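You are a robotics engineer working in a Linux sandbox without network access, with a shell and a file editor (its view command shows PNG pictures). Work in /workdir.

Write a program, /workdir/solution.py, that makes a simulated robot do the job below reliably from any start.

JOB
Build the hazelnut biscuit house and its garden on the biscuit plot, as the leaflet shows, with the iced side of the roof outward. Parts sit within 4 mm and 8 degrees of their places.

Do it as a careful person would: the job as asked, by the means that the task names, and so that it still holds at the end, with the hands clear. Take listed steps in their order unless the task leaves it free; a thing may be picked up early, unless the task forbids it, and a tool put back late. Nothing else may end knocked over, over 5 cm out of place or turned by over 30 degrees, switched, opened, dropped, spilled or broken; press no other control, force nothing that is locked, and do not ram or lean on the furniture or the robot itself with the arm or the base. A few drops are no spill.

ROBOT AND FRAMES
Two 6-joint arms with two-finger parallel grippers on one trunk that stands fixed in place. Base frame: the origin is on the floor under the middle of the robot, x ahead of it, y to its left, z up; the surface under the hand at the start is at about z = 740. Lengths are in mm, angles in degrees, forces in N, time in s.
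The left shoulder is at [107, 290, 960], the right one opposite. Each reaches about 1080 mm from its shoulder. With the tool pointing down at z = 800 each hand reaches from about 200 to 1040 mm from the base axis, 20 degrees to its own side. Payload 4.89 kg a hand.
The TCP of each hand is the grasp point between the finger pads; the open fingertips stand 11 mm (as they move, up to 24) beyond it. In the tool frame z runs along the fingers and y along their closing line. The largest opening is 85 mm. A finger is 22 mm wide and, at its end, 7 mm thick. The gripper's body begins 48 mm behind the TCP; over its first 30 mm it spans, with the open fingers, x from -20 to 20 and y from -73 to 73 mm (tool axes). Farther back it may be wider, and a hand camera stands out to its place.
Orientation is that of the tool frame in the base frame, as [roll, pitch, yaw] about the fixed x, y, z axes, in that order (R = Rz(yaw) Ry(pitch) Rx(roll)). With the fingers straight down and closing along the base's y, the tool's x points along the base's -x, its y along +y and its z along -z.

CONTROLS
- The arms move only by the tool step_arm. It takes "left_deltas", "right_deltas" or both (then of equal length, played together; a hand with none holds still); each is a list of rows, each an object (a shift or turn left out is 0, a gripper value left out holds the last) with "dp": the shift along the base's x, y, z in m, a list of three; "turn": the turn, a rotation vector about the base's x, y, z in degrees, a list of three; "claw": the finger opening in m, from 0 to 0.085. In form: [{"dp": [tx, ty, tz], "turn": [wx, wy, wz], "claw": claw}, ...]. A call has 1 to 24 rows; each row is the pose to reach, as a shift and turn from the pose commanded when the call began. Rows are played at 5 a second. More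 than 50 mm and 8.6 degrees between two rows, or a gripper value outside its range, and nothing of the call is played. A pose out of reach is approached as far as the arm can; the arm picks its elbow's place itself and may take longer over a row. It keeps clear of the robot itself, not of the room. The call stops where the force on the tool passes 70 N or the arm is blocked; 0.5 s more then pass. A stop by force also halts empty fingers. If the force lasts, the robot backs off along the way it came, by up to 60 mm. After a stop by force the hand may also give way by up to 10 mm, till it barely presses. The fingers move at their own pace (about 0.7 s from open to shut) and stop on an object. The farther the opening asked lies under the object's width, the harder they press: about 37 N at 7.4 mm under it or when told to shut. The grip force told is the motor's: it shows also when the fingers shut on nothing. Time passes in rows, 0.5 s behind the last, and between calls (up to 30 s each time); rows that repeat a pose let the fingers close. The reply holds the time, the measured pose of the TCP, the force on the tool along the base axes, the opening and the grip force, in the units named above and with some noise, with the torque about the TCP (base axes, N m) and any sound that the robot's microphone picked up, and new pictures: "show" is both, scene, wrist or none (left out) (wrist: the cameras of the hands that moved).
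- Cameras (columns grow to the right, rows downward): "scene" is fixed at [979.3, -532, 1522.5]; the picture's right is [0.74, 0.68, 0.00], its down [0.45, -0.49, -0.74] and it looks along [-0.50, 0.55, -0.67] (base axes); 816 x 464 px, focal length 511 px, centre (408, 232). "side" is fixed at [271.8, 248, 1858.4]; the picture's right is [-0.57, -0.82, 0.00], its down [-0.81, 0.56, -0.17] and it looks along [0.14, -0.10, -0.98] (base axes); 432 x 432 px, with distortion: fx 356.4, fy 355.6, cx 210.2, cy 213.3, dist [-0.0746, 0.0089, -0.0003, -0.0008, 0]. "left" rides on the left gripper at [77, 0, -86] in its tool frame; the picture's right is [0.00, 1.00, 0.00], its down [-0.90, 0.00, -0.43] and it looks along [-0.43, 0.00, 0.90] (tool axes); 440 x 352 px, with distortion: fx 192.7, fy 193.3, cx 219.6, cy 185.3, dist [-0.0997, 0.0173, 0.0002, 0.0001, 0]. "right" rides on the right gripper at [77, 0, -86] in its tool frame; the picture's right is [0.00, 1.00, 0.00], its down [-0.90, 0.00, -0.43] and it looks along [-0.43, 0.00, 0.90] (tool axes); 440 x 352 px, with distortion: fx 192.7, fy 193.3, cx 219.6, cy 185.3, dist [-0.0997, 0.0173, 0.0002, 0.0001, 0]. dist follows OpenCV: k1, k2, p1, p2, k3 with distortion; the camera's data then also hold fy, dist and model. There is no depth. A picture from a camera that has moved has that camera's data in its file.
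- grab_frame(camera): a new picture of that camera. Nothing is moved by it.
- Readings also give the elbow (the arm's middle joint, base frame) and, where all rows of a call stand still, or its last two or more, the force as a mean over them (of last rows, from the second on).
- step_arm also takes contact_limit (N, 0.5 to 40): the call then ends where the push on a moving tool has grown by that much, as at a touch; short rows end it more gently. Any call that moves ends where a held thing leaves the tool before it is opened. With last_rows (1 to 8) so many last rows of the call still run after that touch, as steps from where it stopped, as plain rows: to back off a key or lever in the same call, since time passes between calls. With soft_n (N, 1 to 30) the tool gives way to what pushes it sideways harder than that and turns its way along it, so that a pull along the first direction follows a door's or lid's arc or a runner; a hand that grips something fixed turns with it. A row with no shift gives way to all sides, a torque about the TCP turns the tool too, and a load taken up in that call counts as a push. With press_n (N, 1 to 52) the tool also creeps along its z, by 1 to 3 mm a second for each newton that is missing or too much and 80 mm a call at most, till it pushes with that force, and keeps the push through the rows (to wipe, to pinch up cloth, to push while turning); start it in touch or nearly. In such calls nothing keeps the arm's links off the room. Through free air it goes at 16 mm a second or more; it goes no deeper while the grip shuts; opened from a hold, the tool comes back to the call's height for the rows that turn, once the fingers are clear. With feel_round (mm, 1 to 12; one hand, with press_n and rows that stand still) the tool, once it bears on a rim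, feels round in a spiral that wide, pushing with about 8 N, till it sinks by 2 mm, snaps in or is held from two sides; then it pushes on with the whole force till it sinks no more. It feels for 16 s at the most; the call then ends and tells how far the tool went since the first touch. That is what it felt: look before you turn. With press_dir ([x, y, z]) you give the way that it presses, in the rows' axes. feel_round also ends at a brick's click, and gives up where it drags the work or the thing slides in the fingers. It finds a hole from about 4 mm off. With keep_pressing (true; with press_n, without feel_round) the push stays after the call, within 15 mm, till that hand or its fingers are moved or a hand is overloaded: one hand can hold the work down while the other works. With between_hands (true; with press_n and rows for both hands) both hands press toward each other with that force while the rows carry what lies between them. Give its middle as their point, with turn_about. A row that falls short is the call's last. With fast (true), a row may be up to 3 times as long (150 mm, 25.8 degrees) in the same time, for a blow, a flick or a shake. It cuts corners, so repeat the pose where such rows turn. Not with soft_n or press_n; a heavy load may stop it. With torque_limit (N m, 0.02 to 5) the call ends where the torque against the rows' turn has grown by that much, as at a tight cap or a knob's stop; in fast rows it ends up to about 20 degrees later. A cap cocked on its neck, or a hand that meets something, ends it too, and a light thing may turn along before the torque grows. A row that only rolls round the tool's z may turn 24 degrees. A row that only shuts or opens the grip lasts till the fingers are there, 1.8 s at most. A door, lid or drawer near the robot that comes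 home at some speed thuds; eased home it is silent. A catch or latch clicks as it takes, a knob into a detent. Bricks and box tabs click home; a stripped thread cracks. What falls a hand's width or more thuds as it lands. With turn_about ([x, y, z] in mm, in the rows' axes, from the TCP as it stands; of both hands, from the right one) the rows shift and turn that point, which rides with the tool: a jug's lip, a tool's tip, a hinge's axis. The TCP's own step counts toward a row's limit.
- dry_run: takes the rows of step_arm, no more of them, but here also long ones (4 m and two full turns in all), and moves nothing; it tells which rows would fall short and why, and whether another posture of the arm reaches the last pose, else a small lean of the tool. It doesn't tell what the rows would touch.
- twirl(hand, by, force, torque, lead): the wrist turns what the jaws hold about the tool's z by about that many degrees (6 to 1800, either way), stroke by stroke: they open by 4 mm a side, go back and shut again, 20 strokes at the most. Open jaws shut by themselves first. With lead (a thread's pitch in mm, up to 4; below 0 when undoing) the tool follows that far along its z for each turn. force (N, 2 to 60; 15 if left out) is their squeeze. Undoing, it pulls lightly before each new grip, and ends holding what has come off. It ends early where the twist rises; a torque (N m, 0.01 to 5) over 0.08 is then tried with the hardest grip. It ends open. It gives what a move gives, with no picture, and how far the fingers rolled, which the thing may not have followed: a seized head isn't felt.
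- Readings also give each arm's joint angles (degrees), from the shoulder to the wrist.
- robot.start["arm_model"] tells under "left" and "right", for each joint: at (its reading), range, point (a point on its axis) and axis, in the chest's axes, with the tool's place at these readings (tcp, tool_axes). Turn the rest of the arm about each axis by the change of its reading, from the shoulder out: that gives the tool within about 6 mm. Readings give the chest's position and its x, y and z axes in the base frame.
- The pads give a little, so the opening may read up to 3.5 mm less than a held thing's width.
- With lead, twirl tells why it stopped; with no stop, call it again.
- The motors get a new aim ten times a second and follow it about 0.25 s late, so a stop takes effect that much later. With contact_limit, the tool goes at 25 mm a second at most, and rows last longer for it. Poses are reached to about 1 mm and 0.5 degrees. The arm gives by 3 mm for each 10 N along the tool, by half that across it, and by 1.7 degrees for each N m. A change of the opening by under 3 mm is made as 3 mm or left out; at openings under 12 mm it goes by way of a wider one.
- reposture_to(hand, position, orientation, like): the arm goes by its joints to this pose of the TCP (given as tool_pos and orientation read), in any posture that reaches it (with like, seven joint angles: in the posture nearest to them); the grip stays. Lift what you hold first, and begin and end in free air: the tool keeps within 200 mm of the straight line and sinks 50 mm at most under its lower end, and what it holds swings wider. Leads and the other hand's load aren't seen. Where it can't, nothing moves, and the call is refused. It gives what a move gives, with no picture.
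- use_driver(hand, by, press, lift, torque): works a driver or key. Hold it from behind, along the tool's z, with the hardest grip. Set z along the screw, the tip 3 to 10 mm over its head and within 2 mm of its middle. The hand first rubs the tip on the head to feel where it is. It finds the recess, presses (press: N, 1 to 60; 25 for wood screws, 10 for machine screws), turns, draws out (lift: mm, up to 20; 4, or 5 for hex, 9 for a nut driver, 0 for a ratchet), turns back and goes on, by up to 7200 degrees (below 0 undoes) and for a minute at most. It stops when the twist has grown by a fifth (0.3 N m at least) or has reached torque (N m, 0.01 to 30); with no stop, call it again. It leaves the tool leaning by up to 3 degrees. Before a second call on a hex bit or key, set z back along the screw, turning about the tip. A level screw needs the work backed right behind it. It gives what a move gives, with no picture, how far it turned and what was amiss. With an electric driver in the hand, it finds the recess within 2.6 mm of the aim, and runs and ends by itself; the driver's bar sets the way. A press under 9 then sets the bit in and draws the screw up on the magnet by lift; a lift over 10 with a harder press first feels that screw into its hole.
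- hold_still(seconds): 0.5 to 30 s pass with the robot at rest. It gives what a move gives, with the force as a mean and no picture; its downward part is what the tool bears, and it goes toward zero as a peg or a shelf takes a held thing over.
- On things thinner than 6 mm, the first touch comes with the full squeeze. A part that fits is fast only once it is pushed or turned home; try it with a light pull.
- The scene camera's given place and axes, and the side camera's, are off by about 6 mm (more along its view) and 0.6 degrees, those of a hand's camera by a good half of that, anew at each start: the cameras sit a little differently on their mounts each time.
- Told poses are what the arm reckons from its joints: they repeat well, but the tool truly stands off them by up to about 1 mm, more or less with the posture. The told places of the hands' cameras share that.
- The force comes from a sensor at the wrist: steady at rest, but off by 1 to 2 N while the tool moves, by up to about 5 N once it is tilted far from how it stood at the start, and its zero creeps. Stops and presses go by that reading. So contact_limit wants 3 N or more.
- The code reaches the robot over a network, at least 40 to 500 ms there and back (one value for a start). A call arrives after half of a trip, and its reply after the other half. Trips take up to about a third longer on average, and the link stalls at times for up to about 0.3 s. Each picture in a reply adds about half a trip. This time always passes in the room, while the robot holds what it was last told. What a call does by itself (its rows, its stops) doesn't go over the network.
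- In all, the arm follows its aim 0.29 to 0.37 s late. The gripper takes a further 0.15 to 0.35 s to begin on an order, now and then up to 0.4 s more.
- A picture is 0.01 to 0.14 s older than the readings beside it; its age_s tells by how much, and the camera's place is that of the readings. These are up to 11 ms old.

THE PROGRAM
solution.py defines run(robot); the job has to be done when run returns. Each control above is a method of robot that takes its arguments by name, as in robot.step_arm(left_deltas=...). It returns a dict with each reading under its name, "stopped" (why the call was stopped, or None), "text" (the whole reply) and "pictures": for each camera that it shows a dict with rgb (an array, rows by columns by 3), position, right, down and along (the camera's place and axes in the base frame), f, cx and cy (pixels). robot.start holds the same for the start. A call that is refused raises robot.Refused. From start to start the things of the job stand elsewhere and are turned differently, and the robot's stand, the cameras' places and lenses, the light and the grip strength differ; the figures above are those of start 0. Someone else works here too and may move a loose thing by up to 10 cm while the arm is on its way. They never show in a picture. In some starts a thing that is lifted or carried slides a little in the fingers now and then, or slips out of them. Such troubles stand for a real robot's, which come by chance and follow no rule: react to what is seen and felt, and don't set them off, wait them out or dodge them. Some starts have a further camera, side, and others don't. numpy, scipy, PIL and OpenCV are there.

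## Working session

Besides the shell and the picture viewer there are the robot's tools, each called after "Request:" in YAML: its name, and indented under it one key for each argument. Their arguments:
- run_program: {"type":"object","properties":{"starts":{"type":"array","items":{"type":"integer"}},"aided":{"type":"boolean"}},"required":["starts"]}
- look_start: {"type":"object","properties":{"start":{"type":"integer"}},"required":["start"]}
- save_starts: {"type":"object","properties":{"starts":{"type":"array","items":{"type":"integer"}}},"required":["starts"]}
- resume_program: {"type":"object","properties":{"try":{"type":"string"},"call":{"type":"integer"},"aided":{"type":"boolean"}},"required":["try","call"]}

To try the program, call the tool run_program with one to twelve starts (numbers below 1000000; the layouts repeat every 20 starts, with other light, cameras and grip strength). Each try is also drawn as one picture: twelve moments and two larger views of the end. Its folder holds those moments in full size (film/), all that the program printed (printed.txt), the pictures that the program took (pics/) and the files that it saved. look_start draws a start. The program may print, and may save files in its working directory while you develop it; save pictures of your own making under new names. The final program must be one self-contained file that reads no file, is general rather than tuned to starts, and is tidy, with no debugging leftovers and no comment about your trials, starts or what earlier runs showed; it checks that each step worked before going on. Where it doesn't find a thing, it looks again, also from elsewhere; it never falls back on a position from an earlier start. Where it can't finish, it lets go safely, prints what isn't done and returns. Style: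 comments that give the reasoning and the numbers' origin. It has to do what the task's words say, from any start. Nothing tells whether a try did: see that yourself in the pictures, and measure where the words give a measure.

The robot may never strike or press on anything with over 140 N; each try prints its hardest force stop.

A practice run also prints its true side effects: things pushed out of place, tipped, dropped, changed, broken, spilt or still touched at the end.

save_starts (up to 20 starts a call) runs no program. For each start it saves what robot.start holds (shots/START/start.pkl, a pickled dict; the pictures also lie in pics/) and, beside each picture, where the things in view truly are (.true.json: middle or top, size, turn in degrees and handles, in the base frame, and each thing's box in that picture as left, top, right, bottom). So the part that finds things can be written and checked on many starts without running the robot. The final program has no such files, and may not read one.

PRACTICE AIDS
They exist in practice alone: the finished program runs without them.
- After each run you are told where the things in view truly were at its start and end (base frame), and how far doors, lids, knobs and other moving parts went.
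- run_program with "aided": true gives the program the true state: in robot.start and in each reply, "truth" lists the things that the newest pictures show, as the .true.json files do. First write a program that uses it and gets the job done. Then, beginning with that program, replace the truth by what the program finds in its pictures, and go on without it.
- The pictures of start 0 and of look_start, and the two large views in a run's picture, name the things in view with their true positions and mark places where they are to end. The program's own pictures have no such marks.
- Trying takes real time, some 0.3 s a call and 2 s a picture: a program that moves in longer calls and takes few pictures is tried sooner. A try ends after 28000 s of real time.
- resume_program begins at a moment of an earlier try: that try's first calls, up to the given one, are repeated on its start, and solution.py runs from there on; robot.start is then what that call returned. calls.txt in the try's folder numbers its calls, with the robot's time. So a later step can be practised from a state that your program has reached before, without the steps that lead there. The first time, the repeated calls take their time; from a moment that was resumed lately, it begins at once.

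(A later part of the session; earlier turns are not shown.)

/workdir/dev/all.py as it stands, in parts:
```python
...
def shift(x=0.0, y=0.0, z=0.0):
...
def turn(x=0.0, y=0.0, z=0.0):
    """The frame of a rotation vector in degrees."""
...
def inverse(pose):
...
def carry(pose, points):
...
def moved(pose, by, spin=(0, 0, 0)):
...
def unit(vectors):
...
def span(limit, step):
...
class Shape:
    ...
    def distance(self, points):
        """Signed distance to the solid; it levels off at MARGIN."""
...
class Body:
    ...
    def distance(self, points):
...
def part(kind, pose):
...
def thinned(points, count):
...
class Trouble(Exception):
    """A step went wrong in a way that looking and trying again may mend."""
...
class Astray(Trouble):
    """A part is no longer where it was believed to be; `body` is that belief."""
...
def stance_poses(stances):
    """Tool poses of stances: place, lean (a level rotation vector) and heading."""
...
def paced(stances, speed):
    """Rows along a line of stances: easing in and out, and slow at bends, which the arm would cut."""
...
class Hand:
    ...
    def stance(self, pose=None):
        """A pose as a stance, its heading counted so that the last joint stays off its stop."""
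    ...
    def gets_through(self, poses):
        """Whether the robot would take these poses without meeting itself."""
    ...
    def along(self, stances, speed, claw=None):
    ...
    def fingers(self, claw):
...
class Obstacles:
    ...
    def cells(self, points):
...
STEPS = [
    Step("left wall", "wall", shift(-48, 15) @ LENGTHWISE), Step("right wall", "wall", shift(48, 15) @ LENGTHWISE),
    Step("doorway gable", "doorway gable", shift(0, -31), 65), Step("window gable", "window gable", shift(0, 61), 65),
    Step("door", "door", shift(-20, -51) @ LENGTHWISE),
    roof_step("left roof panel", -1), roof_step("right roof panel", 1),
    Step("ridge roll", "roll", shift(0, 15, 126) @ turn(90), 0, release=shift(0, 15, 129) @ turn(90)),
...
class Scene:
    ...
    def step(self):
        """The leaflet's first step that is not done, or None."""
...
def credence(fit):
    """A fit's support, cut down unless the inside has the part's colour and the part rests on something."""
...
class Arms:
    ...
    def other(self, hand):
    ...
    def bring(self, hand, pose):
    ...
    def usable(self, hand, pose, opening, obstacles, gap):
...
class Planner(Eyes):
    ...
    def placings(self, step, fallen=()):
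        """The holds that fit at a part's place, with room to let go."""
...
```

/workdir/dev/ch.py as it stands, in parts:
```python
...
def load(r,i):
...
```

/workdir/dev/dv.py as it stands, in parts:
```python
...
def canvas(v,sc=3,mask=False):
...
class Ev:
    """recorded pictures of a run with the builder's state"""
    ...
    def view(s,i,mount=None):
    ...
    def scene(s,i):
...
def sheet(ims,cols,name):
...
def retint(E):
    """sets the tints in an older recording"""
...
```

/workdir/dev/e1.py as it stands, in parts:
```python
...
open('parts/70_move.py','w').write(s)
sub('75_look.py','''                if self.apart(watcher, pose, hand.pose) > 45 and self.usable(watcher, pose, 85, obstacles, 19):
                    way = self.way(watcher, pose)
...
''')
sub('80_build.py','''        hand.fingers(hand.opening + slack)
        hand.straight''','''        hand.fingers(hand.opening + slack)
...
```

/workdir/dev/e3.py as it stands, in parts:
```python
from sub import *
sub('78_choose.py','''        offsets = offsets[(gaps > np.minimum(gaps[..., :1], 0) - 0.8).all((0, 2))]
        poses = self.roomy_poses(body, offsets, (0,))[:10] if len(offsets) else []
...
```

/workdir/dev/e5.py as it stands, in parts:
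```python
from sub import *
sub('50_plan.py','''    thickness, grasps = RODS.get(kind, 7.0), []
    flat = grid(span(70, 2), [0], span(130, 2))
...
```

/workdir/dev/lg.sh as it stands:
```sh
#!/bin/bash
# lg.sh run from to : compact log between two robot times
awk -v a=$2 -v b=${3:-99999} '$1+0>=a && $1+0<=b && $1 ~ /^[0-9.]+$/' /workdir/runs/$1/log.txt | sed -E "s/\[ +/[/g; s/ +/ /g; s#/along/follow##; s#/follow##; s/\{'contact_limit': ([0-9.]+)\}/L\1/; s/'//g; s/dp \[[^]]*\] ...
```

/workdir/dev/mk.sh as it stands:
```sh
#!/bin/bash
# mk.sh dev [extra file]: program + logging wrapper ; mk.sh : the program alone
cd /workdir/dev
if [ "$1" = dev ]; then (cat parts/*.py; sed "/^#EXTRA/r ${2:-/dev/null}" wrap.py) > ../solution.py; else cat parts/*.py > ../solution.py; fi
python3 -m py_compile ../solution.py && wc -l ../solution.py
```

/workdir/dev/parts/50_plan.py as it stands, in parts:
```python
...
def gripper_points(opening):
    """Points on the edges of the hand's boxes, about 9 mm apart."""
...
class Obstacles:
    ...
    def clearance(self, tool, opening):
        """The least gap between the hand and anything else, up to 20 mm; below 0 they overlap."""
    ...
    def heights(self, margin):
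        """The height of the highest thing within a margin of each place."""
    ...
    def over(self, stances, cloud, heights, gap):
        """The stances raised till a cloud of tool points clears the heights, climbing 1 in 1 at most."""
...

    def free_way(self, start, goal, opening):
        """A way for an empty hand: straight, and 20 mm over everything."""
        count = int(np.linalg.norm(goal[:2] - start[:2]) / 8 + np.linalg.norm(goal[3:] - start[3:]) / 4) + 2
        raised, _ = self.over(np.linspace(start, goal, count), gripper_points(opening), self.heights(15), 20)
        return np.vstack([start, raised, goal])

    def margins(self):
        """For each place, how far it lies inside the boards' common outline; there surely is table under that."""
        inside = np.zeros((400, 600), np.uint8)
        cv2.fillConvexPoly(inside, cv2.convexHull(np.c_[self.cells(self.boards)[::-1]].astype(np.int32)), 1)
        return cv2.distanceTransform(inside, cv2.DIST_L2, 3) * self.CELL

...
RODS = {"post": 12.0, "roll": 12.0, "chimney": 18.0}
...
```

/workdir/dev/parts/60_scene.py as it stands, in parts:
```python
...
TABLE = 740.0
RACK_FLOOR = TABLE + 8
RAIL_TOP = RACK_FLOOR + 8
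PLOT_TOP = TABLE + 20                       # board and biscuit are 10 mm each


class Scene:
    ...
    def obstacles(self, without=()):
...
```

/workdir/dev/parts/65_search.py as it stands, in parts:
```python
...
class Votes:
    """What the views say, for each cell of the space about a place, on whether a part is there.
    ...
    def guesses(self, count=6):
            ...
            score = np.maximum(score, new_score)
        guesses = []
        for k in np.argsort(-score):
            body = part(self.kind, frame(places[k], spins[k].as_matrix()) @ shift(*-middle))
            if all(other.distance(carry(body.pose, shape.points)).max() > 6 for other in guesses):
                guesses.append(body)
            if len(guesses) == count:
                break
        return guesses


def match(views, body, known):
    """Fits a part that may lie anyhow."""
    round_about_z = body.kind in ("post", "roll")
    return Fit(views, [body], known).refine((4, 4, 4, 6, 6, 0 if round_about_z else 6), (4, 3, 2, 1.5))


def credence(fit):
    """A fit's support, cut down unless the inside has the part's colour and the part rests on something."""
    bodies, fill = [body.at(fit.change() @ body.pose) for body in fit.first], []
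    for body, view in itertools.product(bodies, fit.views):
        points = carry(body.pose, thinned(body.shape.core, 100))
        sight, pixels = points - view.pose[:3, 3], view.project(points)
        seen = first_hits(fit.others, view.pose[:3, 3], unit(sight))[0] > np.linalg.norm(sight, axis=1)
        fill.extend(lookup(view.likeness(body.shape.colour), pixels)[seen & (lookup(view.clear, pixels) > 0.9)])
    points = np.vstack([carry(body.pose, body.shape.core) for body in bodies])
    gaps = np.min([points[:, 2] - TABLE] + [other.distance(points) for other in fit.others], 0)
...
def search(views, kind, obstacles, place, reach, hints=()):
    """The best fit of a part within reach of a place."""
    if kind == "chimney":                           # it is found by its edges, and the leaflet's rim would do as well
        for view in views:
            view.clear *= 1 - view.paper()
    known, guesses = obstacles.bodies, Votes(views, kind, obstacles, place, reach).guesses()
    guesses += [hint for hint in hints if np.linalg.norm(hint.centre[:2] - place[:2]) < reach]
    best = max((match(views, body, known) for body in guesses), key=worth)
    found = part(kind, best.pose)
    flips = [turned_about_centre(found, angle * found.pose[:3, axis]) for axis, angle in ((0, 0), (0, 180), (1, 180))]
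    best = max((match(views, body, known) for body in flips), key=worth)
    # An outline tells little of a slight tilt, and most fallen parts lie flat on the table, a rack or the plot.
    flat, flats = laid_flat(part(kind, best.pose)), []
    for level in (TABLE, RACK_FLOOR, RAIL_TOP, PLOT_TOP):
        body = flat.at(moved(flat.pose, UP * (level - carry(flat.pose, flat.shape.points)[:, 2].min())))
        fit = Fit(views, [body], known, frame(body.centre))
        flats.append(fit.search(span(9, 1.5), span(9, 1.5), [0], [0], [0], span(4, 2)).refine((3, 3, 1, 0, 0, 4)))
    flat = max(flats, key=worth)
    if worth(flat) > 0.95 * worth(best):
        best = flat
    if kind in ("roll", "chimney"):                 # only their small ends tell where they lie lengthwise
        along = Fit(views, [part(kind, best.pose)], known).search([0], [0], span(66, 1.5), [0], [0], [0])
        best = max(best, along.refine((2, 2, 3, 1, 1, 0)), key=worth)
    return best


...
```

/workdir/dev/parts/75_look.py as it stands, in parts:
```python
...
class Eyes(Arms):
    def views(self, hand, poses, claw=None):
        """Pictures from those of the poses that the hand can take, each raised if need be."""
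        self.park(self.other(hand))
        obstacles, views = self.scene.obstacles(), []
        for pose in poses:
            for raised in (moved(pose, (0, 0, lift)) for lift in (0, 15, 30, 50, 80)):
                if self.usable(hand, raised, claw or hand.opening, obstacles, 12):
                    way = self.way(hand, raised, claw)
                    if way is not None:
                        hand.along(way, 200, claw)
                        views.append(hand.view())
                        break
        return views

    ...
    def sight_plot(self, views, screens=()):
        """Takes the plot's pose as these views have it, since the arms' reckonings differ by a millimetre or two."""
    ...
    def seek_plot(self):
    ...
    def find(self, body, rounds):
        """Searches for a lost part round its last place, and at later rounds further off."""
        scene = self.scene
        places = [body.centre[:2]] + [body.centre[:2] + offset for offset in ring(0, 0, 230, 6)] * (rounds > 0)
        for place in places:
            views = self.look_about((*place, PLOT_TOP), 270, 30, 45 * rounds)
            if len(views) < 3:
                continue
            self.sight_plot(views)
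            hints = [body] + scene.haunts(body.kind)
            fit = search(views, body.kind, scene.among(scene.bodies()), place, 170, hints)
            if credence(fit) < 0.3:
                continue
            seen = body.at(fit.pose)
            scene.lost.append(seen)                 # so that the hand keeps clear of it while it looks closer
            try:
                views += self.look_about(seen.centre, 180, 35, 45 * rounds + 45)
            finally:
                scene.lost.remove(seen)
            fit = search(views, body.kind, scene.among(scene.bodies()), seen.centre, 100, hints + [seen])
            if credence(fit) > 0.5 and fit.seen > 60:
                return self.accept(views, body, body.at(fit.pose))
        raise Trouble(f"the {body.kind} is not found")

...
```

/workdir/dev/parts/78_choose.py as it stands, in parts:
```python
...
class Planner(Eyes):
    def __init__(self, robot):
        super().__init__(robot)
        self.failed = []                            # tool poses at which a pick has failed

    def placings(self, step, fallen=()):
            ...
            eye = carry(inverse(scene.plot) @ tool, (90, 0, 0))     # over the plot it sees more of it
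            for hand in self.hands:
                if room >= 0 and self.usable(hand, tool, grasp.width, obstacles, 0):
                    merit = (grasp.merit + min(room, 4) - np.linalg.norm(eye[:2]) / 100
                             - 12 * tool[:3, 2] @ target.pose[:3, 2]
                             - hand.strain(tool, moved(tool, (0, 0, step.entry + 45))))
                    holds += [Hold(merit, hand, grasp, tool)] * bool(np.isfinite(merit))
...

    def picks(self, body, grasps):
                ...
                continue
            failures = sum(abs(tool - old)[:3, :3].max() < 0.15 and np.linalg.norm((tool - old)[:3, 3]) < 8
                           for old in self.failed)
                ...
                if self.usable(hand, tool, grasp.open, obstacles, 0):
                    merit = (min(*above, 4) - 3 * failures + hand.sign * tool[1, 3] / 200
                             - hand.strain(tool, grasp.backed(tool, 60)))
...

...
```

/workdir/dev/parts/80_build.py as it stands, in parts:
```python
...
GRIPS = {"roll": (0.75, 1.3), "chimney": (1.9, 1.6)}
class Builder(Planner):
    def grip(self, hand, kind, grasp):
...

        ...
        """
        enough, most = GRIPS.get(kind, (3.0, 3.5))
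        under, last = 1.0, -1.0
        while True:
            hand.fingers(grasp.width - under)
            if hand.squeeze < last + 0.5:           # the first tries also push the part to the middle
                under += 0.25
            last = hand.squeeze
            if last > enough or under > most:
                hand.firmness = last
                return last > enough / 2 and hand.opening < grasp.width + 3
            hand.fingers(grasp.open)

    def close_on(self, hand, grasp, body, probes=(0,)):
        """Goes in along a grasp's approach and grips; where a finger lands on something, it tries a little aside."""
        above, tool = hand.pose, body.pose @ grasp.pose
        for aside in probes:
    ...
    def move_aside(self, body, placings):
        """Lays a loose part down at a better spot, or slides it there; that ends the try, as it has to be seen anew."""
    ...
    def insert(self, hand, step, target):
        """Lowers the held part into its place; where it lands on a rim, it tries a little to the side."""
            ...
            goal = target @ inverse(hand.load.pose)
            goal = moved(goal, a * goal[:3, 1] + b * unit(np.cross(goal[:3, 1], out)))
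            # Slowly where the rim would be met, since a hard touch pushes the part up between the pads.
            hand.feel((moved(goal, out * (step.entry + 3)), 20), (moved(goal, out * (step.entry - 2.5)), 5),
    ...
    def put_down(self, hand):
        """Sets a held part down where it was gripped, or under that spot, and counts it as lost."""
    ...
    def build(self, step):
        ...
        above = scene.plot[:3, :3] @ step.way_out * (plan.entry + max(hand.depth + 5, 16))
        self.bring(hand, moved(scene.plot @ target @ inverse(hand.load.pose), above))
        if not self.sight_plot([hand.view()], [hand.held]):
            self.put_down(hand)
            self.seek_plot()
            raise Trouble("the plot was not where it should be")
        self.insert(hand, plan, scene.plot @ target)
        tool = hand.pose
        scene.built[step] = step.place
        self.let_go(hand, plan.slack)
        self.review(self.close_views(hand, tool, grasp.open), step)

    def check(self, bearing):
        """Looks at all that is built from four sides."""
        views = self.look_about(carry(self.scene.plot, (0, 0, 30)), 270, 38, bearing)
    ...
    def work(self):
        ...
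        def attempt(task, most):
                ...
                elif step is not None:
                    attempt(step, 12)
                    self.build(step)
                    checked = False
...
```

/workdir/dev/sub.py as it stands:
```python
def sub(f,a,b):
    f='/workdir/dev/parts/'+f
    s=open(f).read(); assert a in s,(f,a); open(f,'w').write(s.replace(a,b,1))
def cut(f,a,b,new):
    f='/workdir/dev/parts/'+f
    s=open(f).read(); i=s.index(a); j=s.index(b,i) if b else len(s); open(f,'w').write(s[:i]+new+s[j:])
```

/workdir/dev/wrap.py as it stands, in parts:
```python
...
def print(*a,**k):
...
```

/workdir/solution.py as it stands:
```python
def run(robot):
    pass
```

```bash
cd /workdir/dev; python3 - <<'EOF'
from sub import *
sub('65_search.py','''        return guesses


def match(''','''        return guesses

    def resting(self):
        """The chimney's best poses on its end and on its side at each level; chance may miss its thin edges."""
        shape, (rows, columns, _), pad = SHAPES[self.kind], self.size, int(70 / self.cell)
        votes = np.pad(self.votes.reshape(self.size), ((pad, pad), (pad, pad), (0, 0)))
        points = thinned(shape.points, 110)
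        for level, (tip, rise, yaws) in itertools.product(LEVELS, ((0, 65, span(45, 15)), (90, 9, span(90, 3)))):
            poses = [shift(*self.cells[0, :2], level + rise) @ turn(z=yaw) @ turn(tip) @ shift(*-shape.centre)
                     for yaw in yaws]
            indices = (np.round((carry(pose, points) - self.cells[0]) / self.cell).astype(int) for pose in poses)
            scores = np.array([sum(votes[i:i + rows, j:j + columns, k] for i, j, k in index + (pad, pad, 0))
                               for index in indices])
            best, i, j = np.unravel_index(scores.argmax(), scores.shape)
            yield part(self.kind, moved(poses[best], (i * self.cell, j * self.cell, 0)))


def match(''')
sub('65_search.py','''    known, guesses = obstacles.bodies, Votes(views, kind, obstacles, place, reach).guesses()
    guesses += [''','''    known, votes = obstacles.bodies, Votes(views, kind, obstacles, place, reach)
    guesses = votes.guesses() + (list(votes.resting()) if kind == "chimney" else [])
    guesses += [''')
sub('65_search.py','for level in (TABLE, RACK_FLOOR, RAIL_TOP, PLOT_TOP):','for level in LEVELS:')
sub('60_scene.py','''PLOT_TOP = TABLE + 20                       # board and biscuit are 10 mm each
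''','''PLOT_TOP = TABLE + 20                       # board and biscuit are 10 mm each
LEVELS = (TABLE, RACK_FLOOR, RAIL_TOP, PLOT_TOP)    # what a fallen part may come to rest on
''')
EOF
python3 ch.py
```

```text
022_start13 177 5 [ 771. -306.  751.] [0.21 0.98 0.02] cred 0.95 sup 0.95 seen 248 worth 229 7s
022_start4 152 5 [ 512. -194.  815.] [0.   0.01 1.  ] cred 0.86 sup 0.86 seen 217 worth 173 7s
022_start5 296 5 [ 769. -156.  824.] [-0. -0.  1.] cred 0.78 sup 0.78 seen 263 worth 178 7s
027_start11 111 5 [ 677. -145.  825.] [0. 0. 1.] cred 0.90 sup 0.90 seen 280 worth 239 8s
027_start12 118 5 [ 629. -144.  815.] [0.   0.01 1.  ] cred 0.85 sup 0.85 seen 241 worth 188 7s
027_start4 211 5 [ 511. -193.  814.] [ 0. -0.  1.] cred 0.91 sup 0.91 seen 254 worth 220 7s
027_start5 134 5 [ 697. -297.  757.] [-0.  1. -0.] cred 0.86 sup 0.86 seen 342 worth 271 8s
030_start14 125 5 [646.  39. 815.] [ 0. -0.  1.] cred 0.93 sup 0.93 seen 195 worth 176 7s
030_start17 142 5 [687.  47. 824.] [-0.  0.  1.] cred 0.91 sup 0.91 seen 209 worth 182 7s
030_start19 152 5 [702.   8. 769.] [0. 1. 0.] cred 0.91 sup 0.91 seen 221 worth 189 7s
030_start3 190 5 [ 611. -216.  825.] [0. 0. 1.] cred 0.81 sup 0.81 seen 274 worth 194 7s
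```

```bash
cd /workdir/dev; python3 - <<'EOF'
from dv import *
E=retint(Ev('030_start19'))
for i in (184,196,225,285,310):
    sc=E.scene(i+1); b=[x for x in sc.loose if x.kind=='roof'][0]; st=[s for s in STEPS if s.name=='right roof panel'][0]
    rel=inverse(sc.plot@st.place)@b.pose
    print(i,rel[:3,3].round(1),Rotation.from_matrix(rel[:3,:3]).as_rotvec(degrees=True).round(1))
for i in (143,150,170,175):
    t=[x['centre'] for x in E.ev[i]['truth'] or [] if x['name']=='roof panel']; sc=E.scene(i)
    print(i,E.ev[i]['by'][-3:],[ (carry(inverse(sc.plot@st.place),c)).round(1) for c in t])
ims=[canvas(E.view(i),1)[:270,30:410] for i in (149,173,174,181,183,222)]
sheet(ims,3,'a')
EOF
W=170 ./lg.sh 030_start19 1180 1520 | grep -vE "picture|along/follow|w (1[0-9]|2[0-9]|8[0-9])\.. 0\.[012] $" | head -30
```

```text
184 [-2.3  6.7 -7.8] [-1.2  8.1  7.2]
196 [-0.8  5.3 -4.5] [  12.3 -173.1    1.2]
225 [  1.9   7.4 -11.4] [  0.9 165.4 -20.6]
285 [  2.1   7.4 -10.1] [  1.4 166.6 -20.3]
310 [  2.    7.7 -11.2] [-13.4 -13.1  -0.4]
143 ['close_views', 'views', 'view'] [array([  0.1, -55.1,  55.1]), array([ 1.5, -0.7,  0.7])]
150 ['close_views', 'views', 'view'] [array([ -0.2, -55.1,  55.2]), array([ 1.1, -0.7,  0.7])]
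170 ['close_views', 'views', 'view'] [array([  0.8, -53.5,  53.5]), array([-1.7,  6.6, -8. ])]
175 ['look_about', 'views', 'view'] [array([  0.7, -52.8,  52.9]), array([-2. ,  7.3, -8.7])]
 1190.7 #545 l feel/follow 14 L3 -> [616.2 -33. 896.9] [-144.4 0. -179.2] F [1. -0.9 -0.9] w 6.9 2.8 
 1194.6 #546 l fingers/follow 2 -> [616.5 -33.1 897.7] [-144.4 0. -179.2] F [0.6 -0.4 -0.2] w 12.0 0.4 
 1201.6 icing 0.09066985645933015
 1201.6 icing 0.09486807068506414
 1201.6 ===== ridge roll
 1213.6 #558 l fingers/follow 2 -> [420.8 254.2 783.9] [179.9 0.4 -90.3] F [-0.8 -0.2 0.1] w 11.2 0.4 
 1216.8 #560 l fingers/follow 2 -> [420.8 254.2 783.9] [179.9 0.4 -90.3] F [-0.9 0. 0. ] w 11.6 0.5 
 1220.0 #562 l fingers/follow 2 -> [420.8 254.2 783.9] [179.9 0.4 -90.3] F [-0.9 0.1 0.2] w 11.2 1.0 
 1228.2 #566 l feel/follow 11 L3 -> [617.6 -24.1 907.6] [-179.4 0.1 -179.2] F [-0.2 0. -0.5] w 11.2 0.8 
 1238.5 icing 0.15
 1238.5 icing 0.08951516598996895
 1238.5 ===== chimney
 1252.7 #579 r feel/follow 11 L4 -> [679.3 -400.8 869.4] [-180. 0.2 -163.4] F [-0.1 0. 0.5] w 32.1 0.1 
 1255.7 #580 r fingers/follow 2 -> [679.3 -400.7 869.6] [-179.6 0.5 -163.4] F [-0.3 0. 0.6] w 18.1 1.7 
 1257.2 #581 r fingers/follow 2 -> [679.3 -400.7 869.6] [-179.6 0.5 -163.4] F [-0.1 0. 0.2] w 31.6 0.0 
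 1259.0 #582 r fingers/follow 2 -> [679.3 -400.7 869.6] [-179.6 0.5 -163.4] F [-0.5 -0.1 0.4] w 18.1 2.1 
 1262.4 NOTE SIMULATED DROP [work, build, bring, along] 18 25
 1262.4 #584 r bring 21 -> [701.7 -54.1 982.6] [179.8 0.3 -179.3] F [-0.8 -0.1 0.2] w 21.6 0.0 [heard: thud]
 1268.8 !!!!! TROUBLE the chimney slipped out of the fingers
 1268.8 NOTE Chimney: the chimney slipped out of the fingers.
 1310.0 ===== chimney
 1320.8 NOTE relay None
 1370.7 #609 r feel/follow 16 L3 -> [719.4 2. 801.3] [172.9 -24.2 173.8] F [0.7 -0.6 0.4] w 5.6 0.0 TOUCH 10
 1373.3 #610 r slide/follow 14 {press_n: 4, press_dir: [0, 0, -1]} -> [729.5 75.8 799.1] [173. -24.2 173.7] F [0.8 -1.9 3.7] w 5.6 0.4 
 1378.4 !!!!! TROUBLE the chimney had to be slid to a better spot
 1378.4 NOTE Chimney: the chimney had to be slid to a better spot.
 1437.0 ===== chimney
 1450.3 NOTE relay (left, 18.0, array([0., 0., 1.]), array([548., 131., 838.]))
 1464.3 #642 l feel/follow 9 L4 -> [707.7 76.5 787.5] [-179.9 -0.1 87.6] F [-0.7 -0.8 0.2] w 32.3 0.0 
 1466.9 #643 l fingers/follow 2 -> [707.8 76.5 787.6] [-179.9 -0.1 87.6] F [-0.7 -0.9 0.4] w 18.1 1.0 
```

View /workdir/v/a.png

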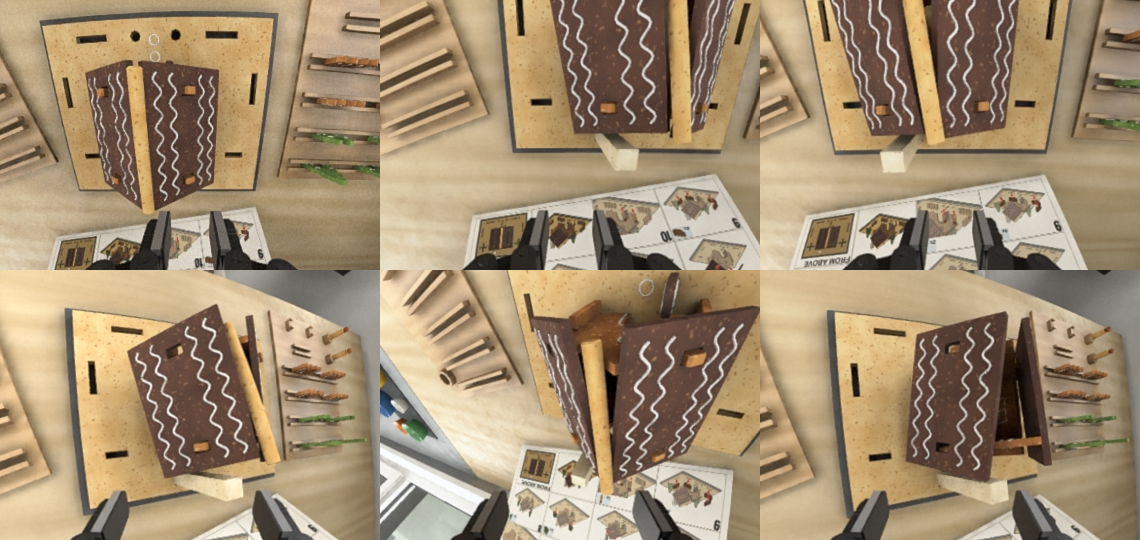

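```bash
cd /workdir/dev; python3 - <<'EOF'
from dv import *
E=retint(Ev('030_start19')); st=[s for s in STEPS if s.name=='right roof panel'][0]
for i in range(151,173):
    t=[x['centre'] for x in E.ev[i]['truth'] or [] if x['name']=='roof panel']; sc=E.scene(i)
    print(i,E.ev[i]['call'],E.ev[i]['by'][-4:-2],[ (carry(inverse(sc.plot@st.place),c)).round(0) for c in t][-1:],end=' | ' if i%2 else '\n')
EOF
W=170 ./lg.sh 030_start19 1370 1380;  W=170 ./lg.sh 030_start19 1450 1520 | grep -v "fingers/" | cut -c1-150
```

```text
151 577 ['seize', 'close_views'] [array([ 1., -1.,  1.])] | 152 588 ['find', 'look_about'] [array([ 1., -1.,  1.])]
153 590 ['find', 'look_about'] [array([ 1., -1.,  1.])] | 154 592 ['find', 'look_about'] [array([ 1., -1.,  1.])]
155 594 ['find', 'look_about'] [array([ 1., -1.,  1.])] | 156 597 ['find', 'look_about'] [array([ 1.,  0., -0.])]
157 600 ['find', 'look_about'] [array([ 1.,  0., -0.])] | 158 615 ['find', 'look_about'] [array([-2.,  7., -9.])]
159 617 ['find', 'look_about'] [array([-2.,  7., -9.])] | 160 619 ['find', 'look_about'] [array([-2.,  7., -9.])]
161 621 ['find', 'look_about'] [array([-2.,  7., -9.])] | 162 623 ['find', 'look_about'] [array([-2.,  7., -9.])]
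163 625 ['find', 'look_about'] [array([-2.,  7., -8.])] | 164 627 ['find', 'look_about'] [array([-2.,  7., -8.])]
165 630 ['find', 'look_about'] [array([-2.,  7., -8.])] | 166 632 ['find', 'look_about'] [array([-2.,  7., -8.])]
167 634 ['find', 'look_about'] [array([-2.,  7., -8.])] | 168 638 ['seize', 'close_views'] [array([-2.,  7., -8.])]
169 640 ['seize', 'close_views'] [array([-2.,  7., -8.])] | 170 652 ['hand_over', 'close_views'] [array([-2.,  7., -8.])]
171 655 ['hand_over', 'close_views'] [array([-2.,  7., -8.])] | 172 665 ['work', 'work'] [array([-2.,  7., -8.])]
 1370.7 #609 r feel/follow 16 L3 -> [719.4 2. 801.3] [172.9 -24.2 173.8] F [0.7 -0.6 0.4] w 5.6 0.0 TOUCH 10
 1373.3 #610 r slide/follow 14 {press_n: 4, press_dir: [0, 0, -1]} -> [729.5 75.8 799.1] [173. -24.2 173.7] F [0.8 -1.9 3.7] w 5.6 0.4 
 1376.9 #611 r along/follow 4 -> [729.4 76.6 827.5] [173.3 -24.3 174.1] F [0.2 0. -1.1] w 5.6 0.1 
 1378.4 !!!!! TROUBLE the chimney had to be slid to a better spot
 1378.4 NOTE Chimney: the chimney had to be slid to a better spot.
 1378.4 #612 r fingers/follow 2 -> [729.5 76.6 827.5] [173.3 -24.3 174. ] F [0.2 0.2 -1.1] w 10.4 0.0 
 1380.0 #613 r along/follow 24 -> [350.3 -429.6 1100.2] [179.8 0. 179.8] F [0.4 0. -0.2] w 85.3 0.1 
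 1450.3 NOTE relay (left, 18.0, array([0., 0., 1.]), array([548., 131., 838.]))
 1450.3 #637 l along/follow 17 -> [660.5 42.7 877.7] [-180. -0.1 87.7] F [-0.8 0.5 0. ] w 32.3 0.0 
 1459.2 #638 picture 168 left seize/close_views/views/view
 1459.2 #639 l along/follow 7 -> [751.3 39.9 847.8] [179.8 0.1 87.2] F [-0.8 -0.5 0.1] w 32.3 0.1 
 1461.7 #640 picture 169 left seize/close_views/views/view
 1461.7 #641 l along/follow 7 -> [707.7 76.8 810.1] [-179.6 0.3 87.6] F [-0.4 -0.1 0.2] w 32.3 0.0 
 1464.3 #642 l feel/follow 9 L4 -> [707.7 76.5 787.5] [-179.9 -0.1 87.6] F [-0.7 -0.8 0.2] w 32.3 0.0 
 1475.0 #648 l along/follow 4 -> [707.5 76.5 817.6] [-179.9 -0.1 87.6] F [-0.7 -0.8 -1. ] w 18.1 1.9 
 1476.8 #649 l along/follow 17 -> [548.1 130.3 837.2] [-180. 45. 55.3] F [0.7 -0.5 -0.3] w 18.1 2.0 
 1481.2 #651 r along/follow 16 -> [502.9 7.2 874.8] [135.2 0.2 144.9] F [-0.6 -0.6 -0.1] w 31.6 0.1 
 1485.5 #652 picture 170 right hand_over/close_views/views/view
 1485.5 #654 r along/follow 5 -> [540.3 58.2 939.4] [135.2 0.2 144.9] F [-0.3 -0.3 -0.4] w 31.6 0.0 
 1487.9 #655 picture 171 right hand_over/close_views/views/view
 1487.9 #656 r along/follow 6 -> [502.1 64.7 892.9] [136.1 0.2 144.9] F [-0.6 -0.1 0. ] w 31.6 0.2 
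 1491.8 #657 r feel/follow 12 L4 -> [518.9 88.7 864.2] [136. 0.2 144.9] F [-0.8 -0.7 0. ] w 31.6 0.0 
 1498.3 #660 l along/follow 8 -> [589.3 190.6 910.7] [-180. 45. 55.3] F [-0.1 -1.2 -0.4] w 31.6 0.0 
 1500.7 #662 l along/follow 24 -> [349.9 429.8 1100. ] [-180. -0.1 179.8] F [0.4 -0.7 -0.5] w 85.3 0.1 
 1506.6 #663 r along/follow 24 -> [701.9 -54.7 934.2] [179.8 0. -179.1] F [0. -0.6 0.9] w 18.1 2.3 
 1512.5 #664 r along/follow 2 -> [701.3 -54.2 918.6] [-179.8 -0.4 -179.1] F [0.3 -0.5 1. ] w 18.1 2.5 
 1513.6 #665 picture 172 right work/work/build/view
 1513.6 #666 r feel/follow 19 L3 -> [702.3 -53.2 871.8] [179.8 -0.1 -179.1] F [0.2 -0.1 1.1] w 18.1 2.2 
```

```bash
cd /workdir/dev; sed -n 268,284p parts/80_build.py; python3 - <<'EOF'
from sub import *
# 1 grip
cut('80_build.py','''        enough, most = GRIPS.get(kind, (3.0, 3.5))''','''    def close_on(''','''        enough, most = GRIPS.get(kind, (3.0, 3.5))
        if grasp.width > RODS.get(kind, 7.0):       # on a flat part's edges the bare tips may bear, 4 mm behind the pads
            most += 4
        under, last = 1.0, -1.0
        while True:
            hand.fingers(grasp.width - under)
            if hand.squeeze < last + 0.5:           # the first tries also push the part to the middle
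                under += 0.25 if hand.squeeze > 0.3 else 0.5
            last = hand.squeeze
            if last > enough or under > most:
                hand.firmness = last
                return last > enough / 2 and hand.opening < grasp.width + 3
            hand.fingers(min(grasp.open, grasp.width + 7))

''')
# 2 views
sub('75_look.py','''                    if way is not None:
                        hand.along(way, 200, claw)''','''                    if way is not None and hand.gets_through(paced(way, 200)):
                        hand.along(way, 200, claw)''')
# 3 failures
sub('78_choose.py','''        self.failed = []                            # tool poses at which a pick has failed
''','''        self.failed = []                            # tool poses at which picking or placing has failed

    def failures(self, tool):
        return sum(abs(tool - old)[:3, :3].max() < 0.15 and np.linalg.norm((tool - old)[:3, 3]) < 8
                   for old in self.failed)
''')
cut('78_choose.py','''            failures = sum(abs(tool''','''            for hand in self.hands:
                if self.usable(hand, tool, grasp.open''','')
sub('78_choose.py','min(*above, 4) - 3 * failures +','min(*above, 4) - 3 * self.failures(tool) +')
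sub('78_choose.py','''                             - 12 * tool[:3, 2] @ target.pose[:3, 2]
''','''                             - 12 * tool[:3, 2] @ target.pose[:3, 2] - 3 * self.failures(tool)
''')
sub('80_build.py','''        self.bring(hand, moved(scene.plot @ target @ inverse(hand.load.pose), above))
        if not self.sight_plot([hand.view()], [hand.held]):
            self.put_down(hand)
            self.seek_plot()
            raise Trouble("the plot was not where it should be")
        self.insert(hand, plan, scene.plot @ target)
''','''        try:
            self.bring(hand, moved(scene.plot @ target @ inverse(hand.load.pose), above))
            in_sight = self.sight_plot([hand.view()], [hand.held])
            if in_sight:
                self.insert(hand, plan, scene.plot @ target)
        except Trouble as trouble:
            self.failed += [tool] * (not isinstance(trouble, Astray))      # a slip is no fault of the hold
            raise
        if not in_sight:
            self.put_down(hand)
            self.seek_plot()
            raise Trouble("the plot was not where it should be")
''')
# 4 insert
sub('80_build.py','''            goal = moved(goal, a * goal[:3, 1] + b * unit(np.cross(goal[:3, 1], out)))
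''','''            if not self.usable(hand, goal, shut, self.scene.obstacles(), -2.5):
                raise Trouble(f"the {step.kind} has slid too far in the fingers")
            goal = moved(goal, a * goal[:3, 1] + b * unit(np.cross(goal[:3, 1], out)))
''')
# 5 doubt
sub('80_build.py','''                    attempt(step, 12)
''','''                    fallen = [body for body in scene.loose if body.kind == step.kind]
                    if attempt(step, 15) % 4 == 3 and fallen:
                        raise Astray(f"the {step.kind} may not lie as it was seen", fallen[0])
''')
sub('75_look.py','''            if credence(fit) > 0.5 and fit.seen > 60:''','''            if credence(fit) > (0.65 if body.kind == "chimney" else 0.5) and fit.seen > 60:    # rails look like it''')
# 6 overhang
cut('50_plan.py','''    def free_way(''','''    def margins(''','''    def in_the_open(self, stance, opening):
        """A stance, drawn back along the fingers till nothing overhangs the hand."""
        pose = stance_poses(stance)[0]
        least = min(self.clearance(pose, opening), 4) - 1
        for back in range(0, 120, 15):
            tool = pose @ shift(z=-back)
            if all(self.clearance(moved(tool, UP * up), opening) >= least for up in range(0, 120, 15)):
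                return np.r_[tool[:3, 3], stance[3:]]
        return stance

    def free_way(self, start, goal, opening):
        """A way for an empty hand: straight, and 20 mm over everything."""
        first, last = self.in_the_open(start, opening), self.in_the_open(goal, opening)
        count = int(np.linalg.norm(last[:2] - first[:2]) / 8 + np.linalg.norm(last[3:] - first[3:]) / 4) + 2
        raised, _ = self.over(np.linspace(first, last, count), gripper_points(opening), self.heights(15), 20)
        return np.vstack([start, first, raised, last, goal])

''')
EOF
grep -n "own = next" -B4 -A2 parts/80_build.py
```

```text
        self.let_go(hand, plan.slack)
        self.review(self.close_views(hand, tool, grasp.open), step)

    def check(self, bearing):
        """Looks at all that is built from four sides."""
        views = self.look_about(carry(self.scene.plot, (0, 0, 30)), 270, 38, bearing)
        self.sight_plot(views)
        self.review(views)

    def work(self):
        """Does the leaflet's steps in their order; a part that falls is found and picked up again."""
        scene, tries, upset, checked = self.scene, collections.Counter(), False, False

        def attempt(task, most):
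            tries[task] += 1
            if tries[task] > most:
                raise Stuck
152-        """Moves other fallen parts away from a part or a place."""
153-        scene = self.scene
154-        for other in scene.loose:
155-            if other not in spared and other.distance(carry(body.pose, body.shape.points)).min() < margin:
156:                own = next(step for step in STEPS if step.kind == other.kind and step not in scene.built)
157-                self.move_aside(other, self.placings(own, [other]))
158-
```

```bash
cd /workdir/dev; python3 - <<'EOF'
from sub import *
sub('80_build.py','''        enough, most = GRIPS.get(kind, (3.0, 3.5))
        if grasp.width > RODS.get(kind, 7.0):       # on a flat part's edges the bare tips may bear, 4 mm behind the pads
            most += 4
''','''        # The pads end short of the tips, and these are 4 mm farther apart: that tells on a flat part's edges.
        edgewise = grasp.width > RODS.get(kind, 7.0)
        enough, most = GRIPS.get(kind, (3.0, 7.5 if edgewise else 3.5))
''')
sub('80_build.py','under += 0.25 if hand.squeeze > 0.3 else 0.5','under += 0.5 if edgewise and hand.squeeze < 0.3 else 0.25')
sub('80_build.py','if not self.usable(hand, goal, shut, self.scene.obstacles(), -2.5):','if self.scene.obstacles().clearance(goal, shut) < -4:')
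sub('80_build.py','''            if other not in spared and other.distance(carry(body.pose, body.shape.points)).min() < margin:
                own = next(step for step in STEPS if step.kind == other.kind and step not in scene.built)
                self.move_aside(other, self.placings(own, [other]))
''','''            own = [step for step in STEPS if step.kind == other.kind and step not in scene.built]
            if own and other not in spared and other.distance(carry(body.pose, body.shape.points)).min() < margin:
                self.move_aside(other, self.placings(own[0], [other]))
''')
EOF
./mk.sh dev
```

```text
2541 ../solution.py
```

Request:
run_program:
  starts: [19,106,39,59,126,146]

```text
start 19: the program ran to its end; ended at 1350 s after 881 calls; force stops 0; side effects: none; picture: runs/035_start19/film.png
truly, at the start (base frame, mm): biscuit plot middle [601.0, -24.0, 750.0], turned -89.0 degrees; biscuit wall middle [434.0, -372.0, 785.0], turned -73.0 degrees; window gable middle [678.0, -298.0, 808.0], turned -73.0 degrees; roof panel middle [580.0, -328.0, 796.0], turned 84.0 degrees; fir tree foot middle [625.0, 335.0, 775.0], turned -90.0 degrees; fir tree crown middle [676.0, 335.0, 786.0], turned -90.0 degrees; gate post middle [472.0, 365.0, 776.0], turned -90.0 degrees; biscuit wall middle [482.0, -357.0, 785.0], turned -73.0 degrees; doorway gable middle [629.0, -313.0, 808.0], turned -73.0 degrees; roof panel middle [531.0, -342.0, 796.0], turned 84.0 degrees; fir tree foot middle [625.0, 235.0, 775.0], turned -90.0 degrees; fir tree crown middle [676.0, 235.0, 786.0], turned -90.0 degrees; gate post middle [421.0, 365.0, 776.0], turned -90.0 degrees; biscuit fence middle [574.0, 335.0, 768.0], turned -90.0 degrees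; biscuit fence middle [574.0, 235.0, 768.0], turned -90.0 degrees; biscuit fence middle [523.0, 335.0, 768.0], turned -90.0 degrees
truly, at the end (base frame, mm): biscuit plot middle [602.0, -24.0, 750.0], turned -89.0 degrees; biscuit wall middle [615.0, 25.0, 788.0], turned 1.0 degrees; window gable middle [662.0, -21.0, 820.0], turned -89.0 degrees; roof panel middle [615.0, 16.0, 847.0], turned -89.0 degrees; fir tree foot middle [660.0, 89.0, 779.0], turned -89.0 degrees; fir tree crown middle [660.0, 89.0, 798.0], turned -179.0 degrees; gate post middle [501.0, 0.0, 778.0], turned -134.0 degrees; biscuit wall middle [617.0, -71.0, 788.0], turned 1.0 degrees; doorway gable middle [570.0, -23.0, 820.0], turned -89.0 degrees; roof panel middle [618.0, -61.0, 847.0], turned 91.0 degrees; fir tree foot middle [664.0, -135.0, 779.0], turned -89.0 degrees; fir tree crown middle [664.0, -135.0, 798.0], turned -179.0 degrees; gate post middle [502.0, -52.0, 778.0], turned -134.0 degrees; biscuit fence middle [565.0, 107.0, 771.0], turned -179.0 degrees; biscuit fence middle [569.0, -157.0, 771.0], turned -179.0 degrees; biscuit fence middle [500.0, 60.0, 771.0], turned -89.0 degrees
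The house and its garden are built.

start 106: the program ran to its end; ended at 1249 s after 611 calls; force stops 0; side effects: none; picture: runs/035_start106/film.png
truly, at the start (base frame, mm): biscuit plot middle [497.0, 46.0, 750.0], turned -11.0 degrees; biscuit wall middle [371.0, -248.0, 785.0], turned -86.0 degrees; window gable middle [625.0, -231.0, 808.0], turned -86.0 degrees; roof panel middle [524.0, -238.0, 796.0], turned 71.0 degrees; fir tree foot middle [583.0, 387.0, 775.0], turned -94.0 degrees; fir tree crown middle [634.0, 383.0, 786.0], turned -94.0 degrees; gate post middle [432.0, 428.0, 776.0], turned -94.0 degrees; biscuit wall middle [422.0, -245.0, 785.0], turned -86.0 degrees; doorway gable middle [574.0, -234.0, 808.0], turned -86.0 degrees; roof panel middle [473.0, -241.0, 796.0], turned 71.0 degrees; fir tree foot middle [575.0, 287.0, 775.0], turned -94.0 degrees; fir tree crown middle [626.0, 283.0, 786.0], turned -94.0 degrees; gate post middle [382.0, 432.0, 776.0], turned -94.0 degrees; biscuit fence middle [532.0, 391.0, 768.0], turned -94.0 degrees; biscuit fence middle [525.0, 291.0, 768.0], turned -94.0 degrees; biscuit fence middle [481.0, 394.0, 768.0], turned -94.0 degrees
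truly, at the end (base frame, mm): biscuit plot middle [497.0, 46.0, 750.0], turned -11.0 degrees; biscuit wall middle [452.0, 70.0, 788.0], turned -101.0 degrees; window gable middle [508.0, 107.0, 820.0], turned -11.0 degrees; roof panel middle [537.0, 54.0, 847.0], turned 169.0 degrees; fir tree foot middle [399.0, 126.0, 779.0], turned -10.0 degrees; fir tree crown middle [399.0, 126.0, 798.0], turned -101.0 degrees; gate post middle [453.0, -47.0, 778.0], turned -101.0 degrees; biscuit wall middle [547.0, 52.0, 788.0], turned -101.0 degrees; doorway gable middle [490.0, 17.0, 820.0], turned -11.0 degrees; roof panel middle [461.0, 69.0, 847.0], turned -11.0 degrees; fir tree foot middle [619.0, 84.0, 779.0], turned -11.0 degrees; fir tree crown middle [619.0, 85.0, 798.0], turned -101.0 degrees; gate post middle [504.0, -57.0, 778.0], turned -100.0 degrees; biscuit fence middle [621.0, -13.0, 771.0], turned -101.0 degrees; biscuit fence middle [563.0, -68.0, 771.0], turned -11.0 degrees; biscuit fence middle [362.0, 38.0, 771.0], turned -101.0 degrees
The house and its garden are built.

start 39: the program ran to its end; ended at 1167 s after 730 calls; force stops 0; side effects: none; picture: runs/035_start39/film.png
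truly, at the start (base frame, mm): biscuit plot middle [601.0, -24.0, 750.0], turned -89.0 degrees; biscuit wall middle [433.0, -372.0, 785.0], turned -73.0 degrees; window gable middle [677.0, -298.0, 808.0], turned -73.0 degrees; roof panel middle [580.0, -328.0, 796.0], turned 84.0 degrees; fir tree foot middle [625.0, 335.0, 775.0], turned -90.0 degrees; fir tree crown middle [676.0, 335.0, 786.0], turned -90.0 degrees; gate post middle [472.0, 365.0, 776.0], turned -90.0 degrees; biscuit wall middle [482.0, -357.0, 785.0], turned -73.0 degrees; doorway gable middle [629.0, -313.0, 808.0], turned -73.0 degrees; roof panel middle [531.0, -343.0, 796.0], turned 84.0 degrees; fir tree foot middle [625.0, 235.0, 775.0], turned -90.0 degrees; fir tree crown middle [676.0, 235.0, 786.0], turned -90.0 degrees; gate post middle [421.0, 365.0, 776.0], turned -90.0 degrees; biscuit fence middle [574.0, 335.0, 768.0], turned -90.0 degrees; biscuit fence middle [574.0, 235.0, 768.0], turned -90.0 degrees; biscuit fence middle [523.0, 335.0, 768.0], turned -90.0 degrees
truly, at the end (base frame, mm): biscuit plot middle [601.0, -24.0, 750.0], turned -89.0 degrees; biscuit wall middle [615.0, 25.0, 788.0], turned 1.0 degrees; window gable middle [662.0, -22.0, 820.0], turned -89.0 degrees; roof panel middle [615.0, 16.0, 847.0], turned -89.0 degrees; fir tree foot middle [660.0, 89.0, 779.0], turned -89.0 degrees; fir tree crown middle [660.0, 88.0, 798.0], turned -179.0 degrees; gate post middle [501.0, 0.0, 778.0], turned -134.0 degrees; biscuit wall middle [617.0, -71.0, 788.0], turned 1.0 degrees; doorway gable middle [570.0, -23.0, 820.0], turned -89.0 degrees; roof panel middle [617.0, -61.0, 847.0], turned 91.0 degrees; fir tree foot middle [665.0, -136.0, 779.0], turned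 -89.0 degrees; fir tree crown middle [664.0, -135.0, 798.0], turned -179.0 degrees; gate post middle [502.0, -52.0, 778.0], turned -133.0 degrees; biscuit fence middle [564.0, 107.0, 771.0], turned -179.0 degrees; biscuit fence middle [569.0, -157.0, 771.0], turned -179.0 degrees; biscuit fence middle [500.0, 59.0, 771.0], turned -89.0 degrees
The house and its garden are built.

start 59: the program ran to its end; ended at 940 s after 635 calls; force stops 0; side effects: none; picture: runs/035_start59/film.png
truly, at the start (base frame, mm): biscuit plot middle [601.0, -24.0, 750.0], turned -89.0 degrees; biscuit wall middle [433.0, -372.0, 785.0], turned -73.0 degrees; window gable middle [677.0, -298.0, 808.0], turned -73.0 degrees; roof panel middle [580.0, -328.0, 796.0], turned 84.0 degrees; fir tree foot middle [625.0, 335.0, 775.0], turned -90.0 degrees; fir tree crown middle [676.0, 335.0, 786.0], turned -90.0 degrees; gate post middle [472.0, 365.0, 776.0], turned -90.0 degrees; biscuit wall middle [482.0, -357.0, 785.0], turned -73.0 degrees; doorway gable middle [629.0, -313.0, 808.0], turned -73.0 degrees; roof panel middle [531.0, -343.0, 796.0], turned 84.0 degrees; fir tree foot middle [625.0, 235.0, 775.0], turned -90.0 degrees; fir tree crown middle [676.0, 235.0, 786.0], turned -90.0 degrees; gate post middle [421.0, 365.0, 776.0], turned -90.0 degrees; biscuit fence middle [574.0, 335.0, 768.0], turned -90.0 degrees; biscuit fence middle [574.0, 235.0, 768.0], turned -90.0 degrees; biscuit fence middle [523.0, 335.0, 768.0], turned -90.0 degrees
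truly, at the end (base frame, mm): biscuit plot middle [601.0, -24.0, 750.0], turned -89.0 degrees; biscuit wall middle [615.0, 25.0, 788.0], turned 1.0 degrees; window gable middle [662.0, -22.0, 820.0], turned -89.0 degrees; roof panel middle [616.0, 16.0, 847.0], turned -89.0 degrees; fir tree foot middle [659.0, 88.0, 779.0], turned -89.0 degrees; fir tree crown middle [660.0, 88.0, 798.0], turned -179.0 degrees; gate post middle [501.0, 0.0, 778.0], turned -134.0 degrees; biscuit wall middle [618.0, -71.0, 788.0], turned 1.0 degrees; doorway gable middle [570.0, -24.0, 820.0], turned -88.0 degrees; roof panel middle [618.0, -61.0, 847.0], turned 91.0 degrees; fir tree foot middle [664.0, -136.0, 779.0], turned -88.0 degrees; fir tree crown middle [663.0, -136.0, 798.0], turned -179.0 degrees; gate post middle [502.0, -52.0, 778.0], turned -134.0 degrees; biscuit fence middle [565.0, 107.0, 771.0], turned -178.0 degrees; biscuit fence middle [569.0, -157.0, 771.0], turned -178.0 degrees; biscuit fence middle [499.0, 59.0, 771.0], turned -88.0 degrees
The house and its garden are built.

start 126: the program ran to its end; ended at 852 s after 535 calls; force stops 0; side effects: none; picture: runs/035_start126/film.png
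truly, at the start (base frame, mm): biscuit plot middle [497.0, 47.0, 750.0], turned -11.0 degrees; biscuit wall middle [371.0, -248.0, 785.0], turned -86.0 degrees; window gable middle [625.0, -231.0, 808.0], turned -86.0 degrees; roof panel middle [524.0, -237.0, 796.0], turned 71.0 degrees; fir tree foot middle [583.0, 387.0, 775.0], turned -94.0 degrees; fir tree crown middle [634.0, 383.0, 786.0], turned -94.0 degrees; gate post middle [432.0, 428.0, 776.0], turned -94.0 degrees; biscuit wall middle [422.0, -244.0, 785.0], turned -86.0 degrees; doorway gable middle [575.0, -234.0, 808.0], turned -86.0 degrees; roof panel middle [473.0, -241.0, 796.0], turned 71.0 degrees; fir tree foot middle [575.0, 287.0, 775.0], turned -94.0 degrees; fir tree crown middle [626.0, 284.0, 786.0], turned -94.0 degrees; gate post middle [381.0, 432.0, 776.0], turned -94.0 degrees; biscuit fence middle [532.0, 391.0, 768.0], turned -94.0 degrees; biscuit fence middle [524.0, 291.0, 768.0], turned -94.0 degrees; biscuit fence middle [481.0, 395.0, 768.0], turned -94.0 degrees
truly, at the end (base frame, mm): biscuit plot middle [497.0, 47.0, 750.0], turned -11.0 degrees; biscuit wall middle [453.0, 70.0, 788.0], turned -101.0 degrees; window gable middle [508.0, 106.0, 820.0], turned -11.0 degrees; roof panel middle [536.0, 53.0, 847.0], turned 169.0 degrees; fir tree foot middle [398.0, 126.0, 779.0], turned -11.0 degrees; fir tree crown middle [398.0, 126.0, 798.0], turned -101.0 degrees; gate post middle [453.0, -47.0, 778.0], turned -102.0 degrees; biscuit wall middle [547.0, 52.0, 788.0], turned -101.0 degrees; doorway gable middle [490.0, 15.0, 820.0], turned -11.0 degrees; roof panel middle [461.0, 68.0, 847.0], turned -11.0 degrees; fir tree foot middle [618.0, 84.0, 779.0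], turned -11.0 degrees; fir tree crown middle [619.0, 83.0, 798.0], turned -101.0 degrees; gate post middle [504.0, -57.0, 778.0], turned -101.0 degrees; biscuit fence middle [620.0, -13.0, 771.0], turned -101.0 degrees; biscuit fence middle [562.0, -68.0, 771.0], turned -11.0 degrees; biscuit fence middle [360.0, 37.0, 771.0], turned -101.0 degrees
The house and its garden are built.

start 146: the program ran to its end; ended at 817 s after 526 calls; force stops 0; side effects: none; picture: runs/035_start146/film.png
truly, at the start (base frame, mm): biscuit plot middle [497.0, 46.0, 750.0], turned -11.0 degrees; biscuit wall middle [371.0, -248.0, 785.0], turned -86.0 degrees; window gable middle [625.0, -231.0, 808.0], turned -86.0 degrees; roof panel middle [524.0, -238.0, 796.0], turned 71.0 degrees; fir tree foot middle [583.0, 387.0, 775.0], turned -94.0 degrees; fir tree crown middle [634.0, 383.0, 786.0], turned -94.0 degrees; gate post middle [432.0, 428.0, 776.0], turned -94.0 degrees; biscuit wall middle [422.0, -245.0, 785.0], turned -86.0 degrees; doorway gable middle [574.0, -234.0, 808.0], turned -86.0 degrees; roof panel middle [473.0, -241.0, 796.0], turned 71.0 degrees; fir tree foot middle [575.0, 287.0, 775.0], turned -94.0 degrees; fir tree crown middle [626.0, 283.0, 786.0], turned -94.0 degrees; gate post middle [382.0, 432.0, 776.0], turned -94.0 degrees; biscuit fence middle [532.0, 391.0, 768.0], turned -94.0 degrees; biscuit fence middle [525.0, 291.0, 768.0], turned -94.0 degrees; biscuit fence middle [481.0, 394.0, 768.0], turned -94.0 degrees
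truly, at the end (base frame, mm): biscuit plot middle [497.0, 46.0, 750.0], turned -11.0 degrees; biscuit wall middle [452.0, 70.0, 788.0], turned -101.0 degrees; window gable middle [508.0, 107.0, 820.0], turned -11.0 degrees; roof panel middle [537.0, 54.0, 847.0], turned 169.0 degrees; fir tree foot middle [399.0, 126.0, 779.0], turned -11.0 degrees; fir tree crown middle [398.0, 125.0, 798.0], turned -101.0 degrees; gate post middle [453.0, -47.0, 778.0], turned -101.0 degrees; biscuit wall middle [547.0, 53.0, 788.0], turned -101.0 degrees; doorway gable middle [491.0, 16.0, 820.0], turned -11.0 degrees; roof panel middle [462.0, 69.0, 847.0], turned -11.0 degrees; fir tree foot middle [619.0, 84.0, 779.0], turned -11.0 degrees; fir tree crown middle [619.0, 83.0, 798.0], turned -101.0 degrees; gate post middle [504.0, -57.0, 778.0], turned -101.0 degrees; biscuit fence middle [620.0, -13.0, 771.0], turned -101.0 degrees; biscuit fence middle [562.0, -67.0, 771.0], turned -10.0 degrees; biscuit fence middle [362.0, 38.0, 771.0], turned -101.0 degrees
The house and its garden are built.
```

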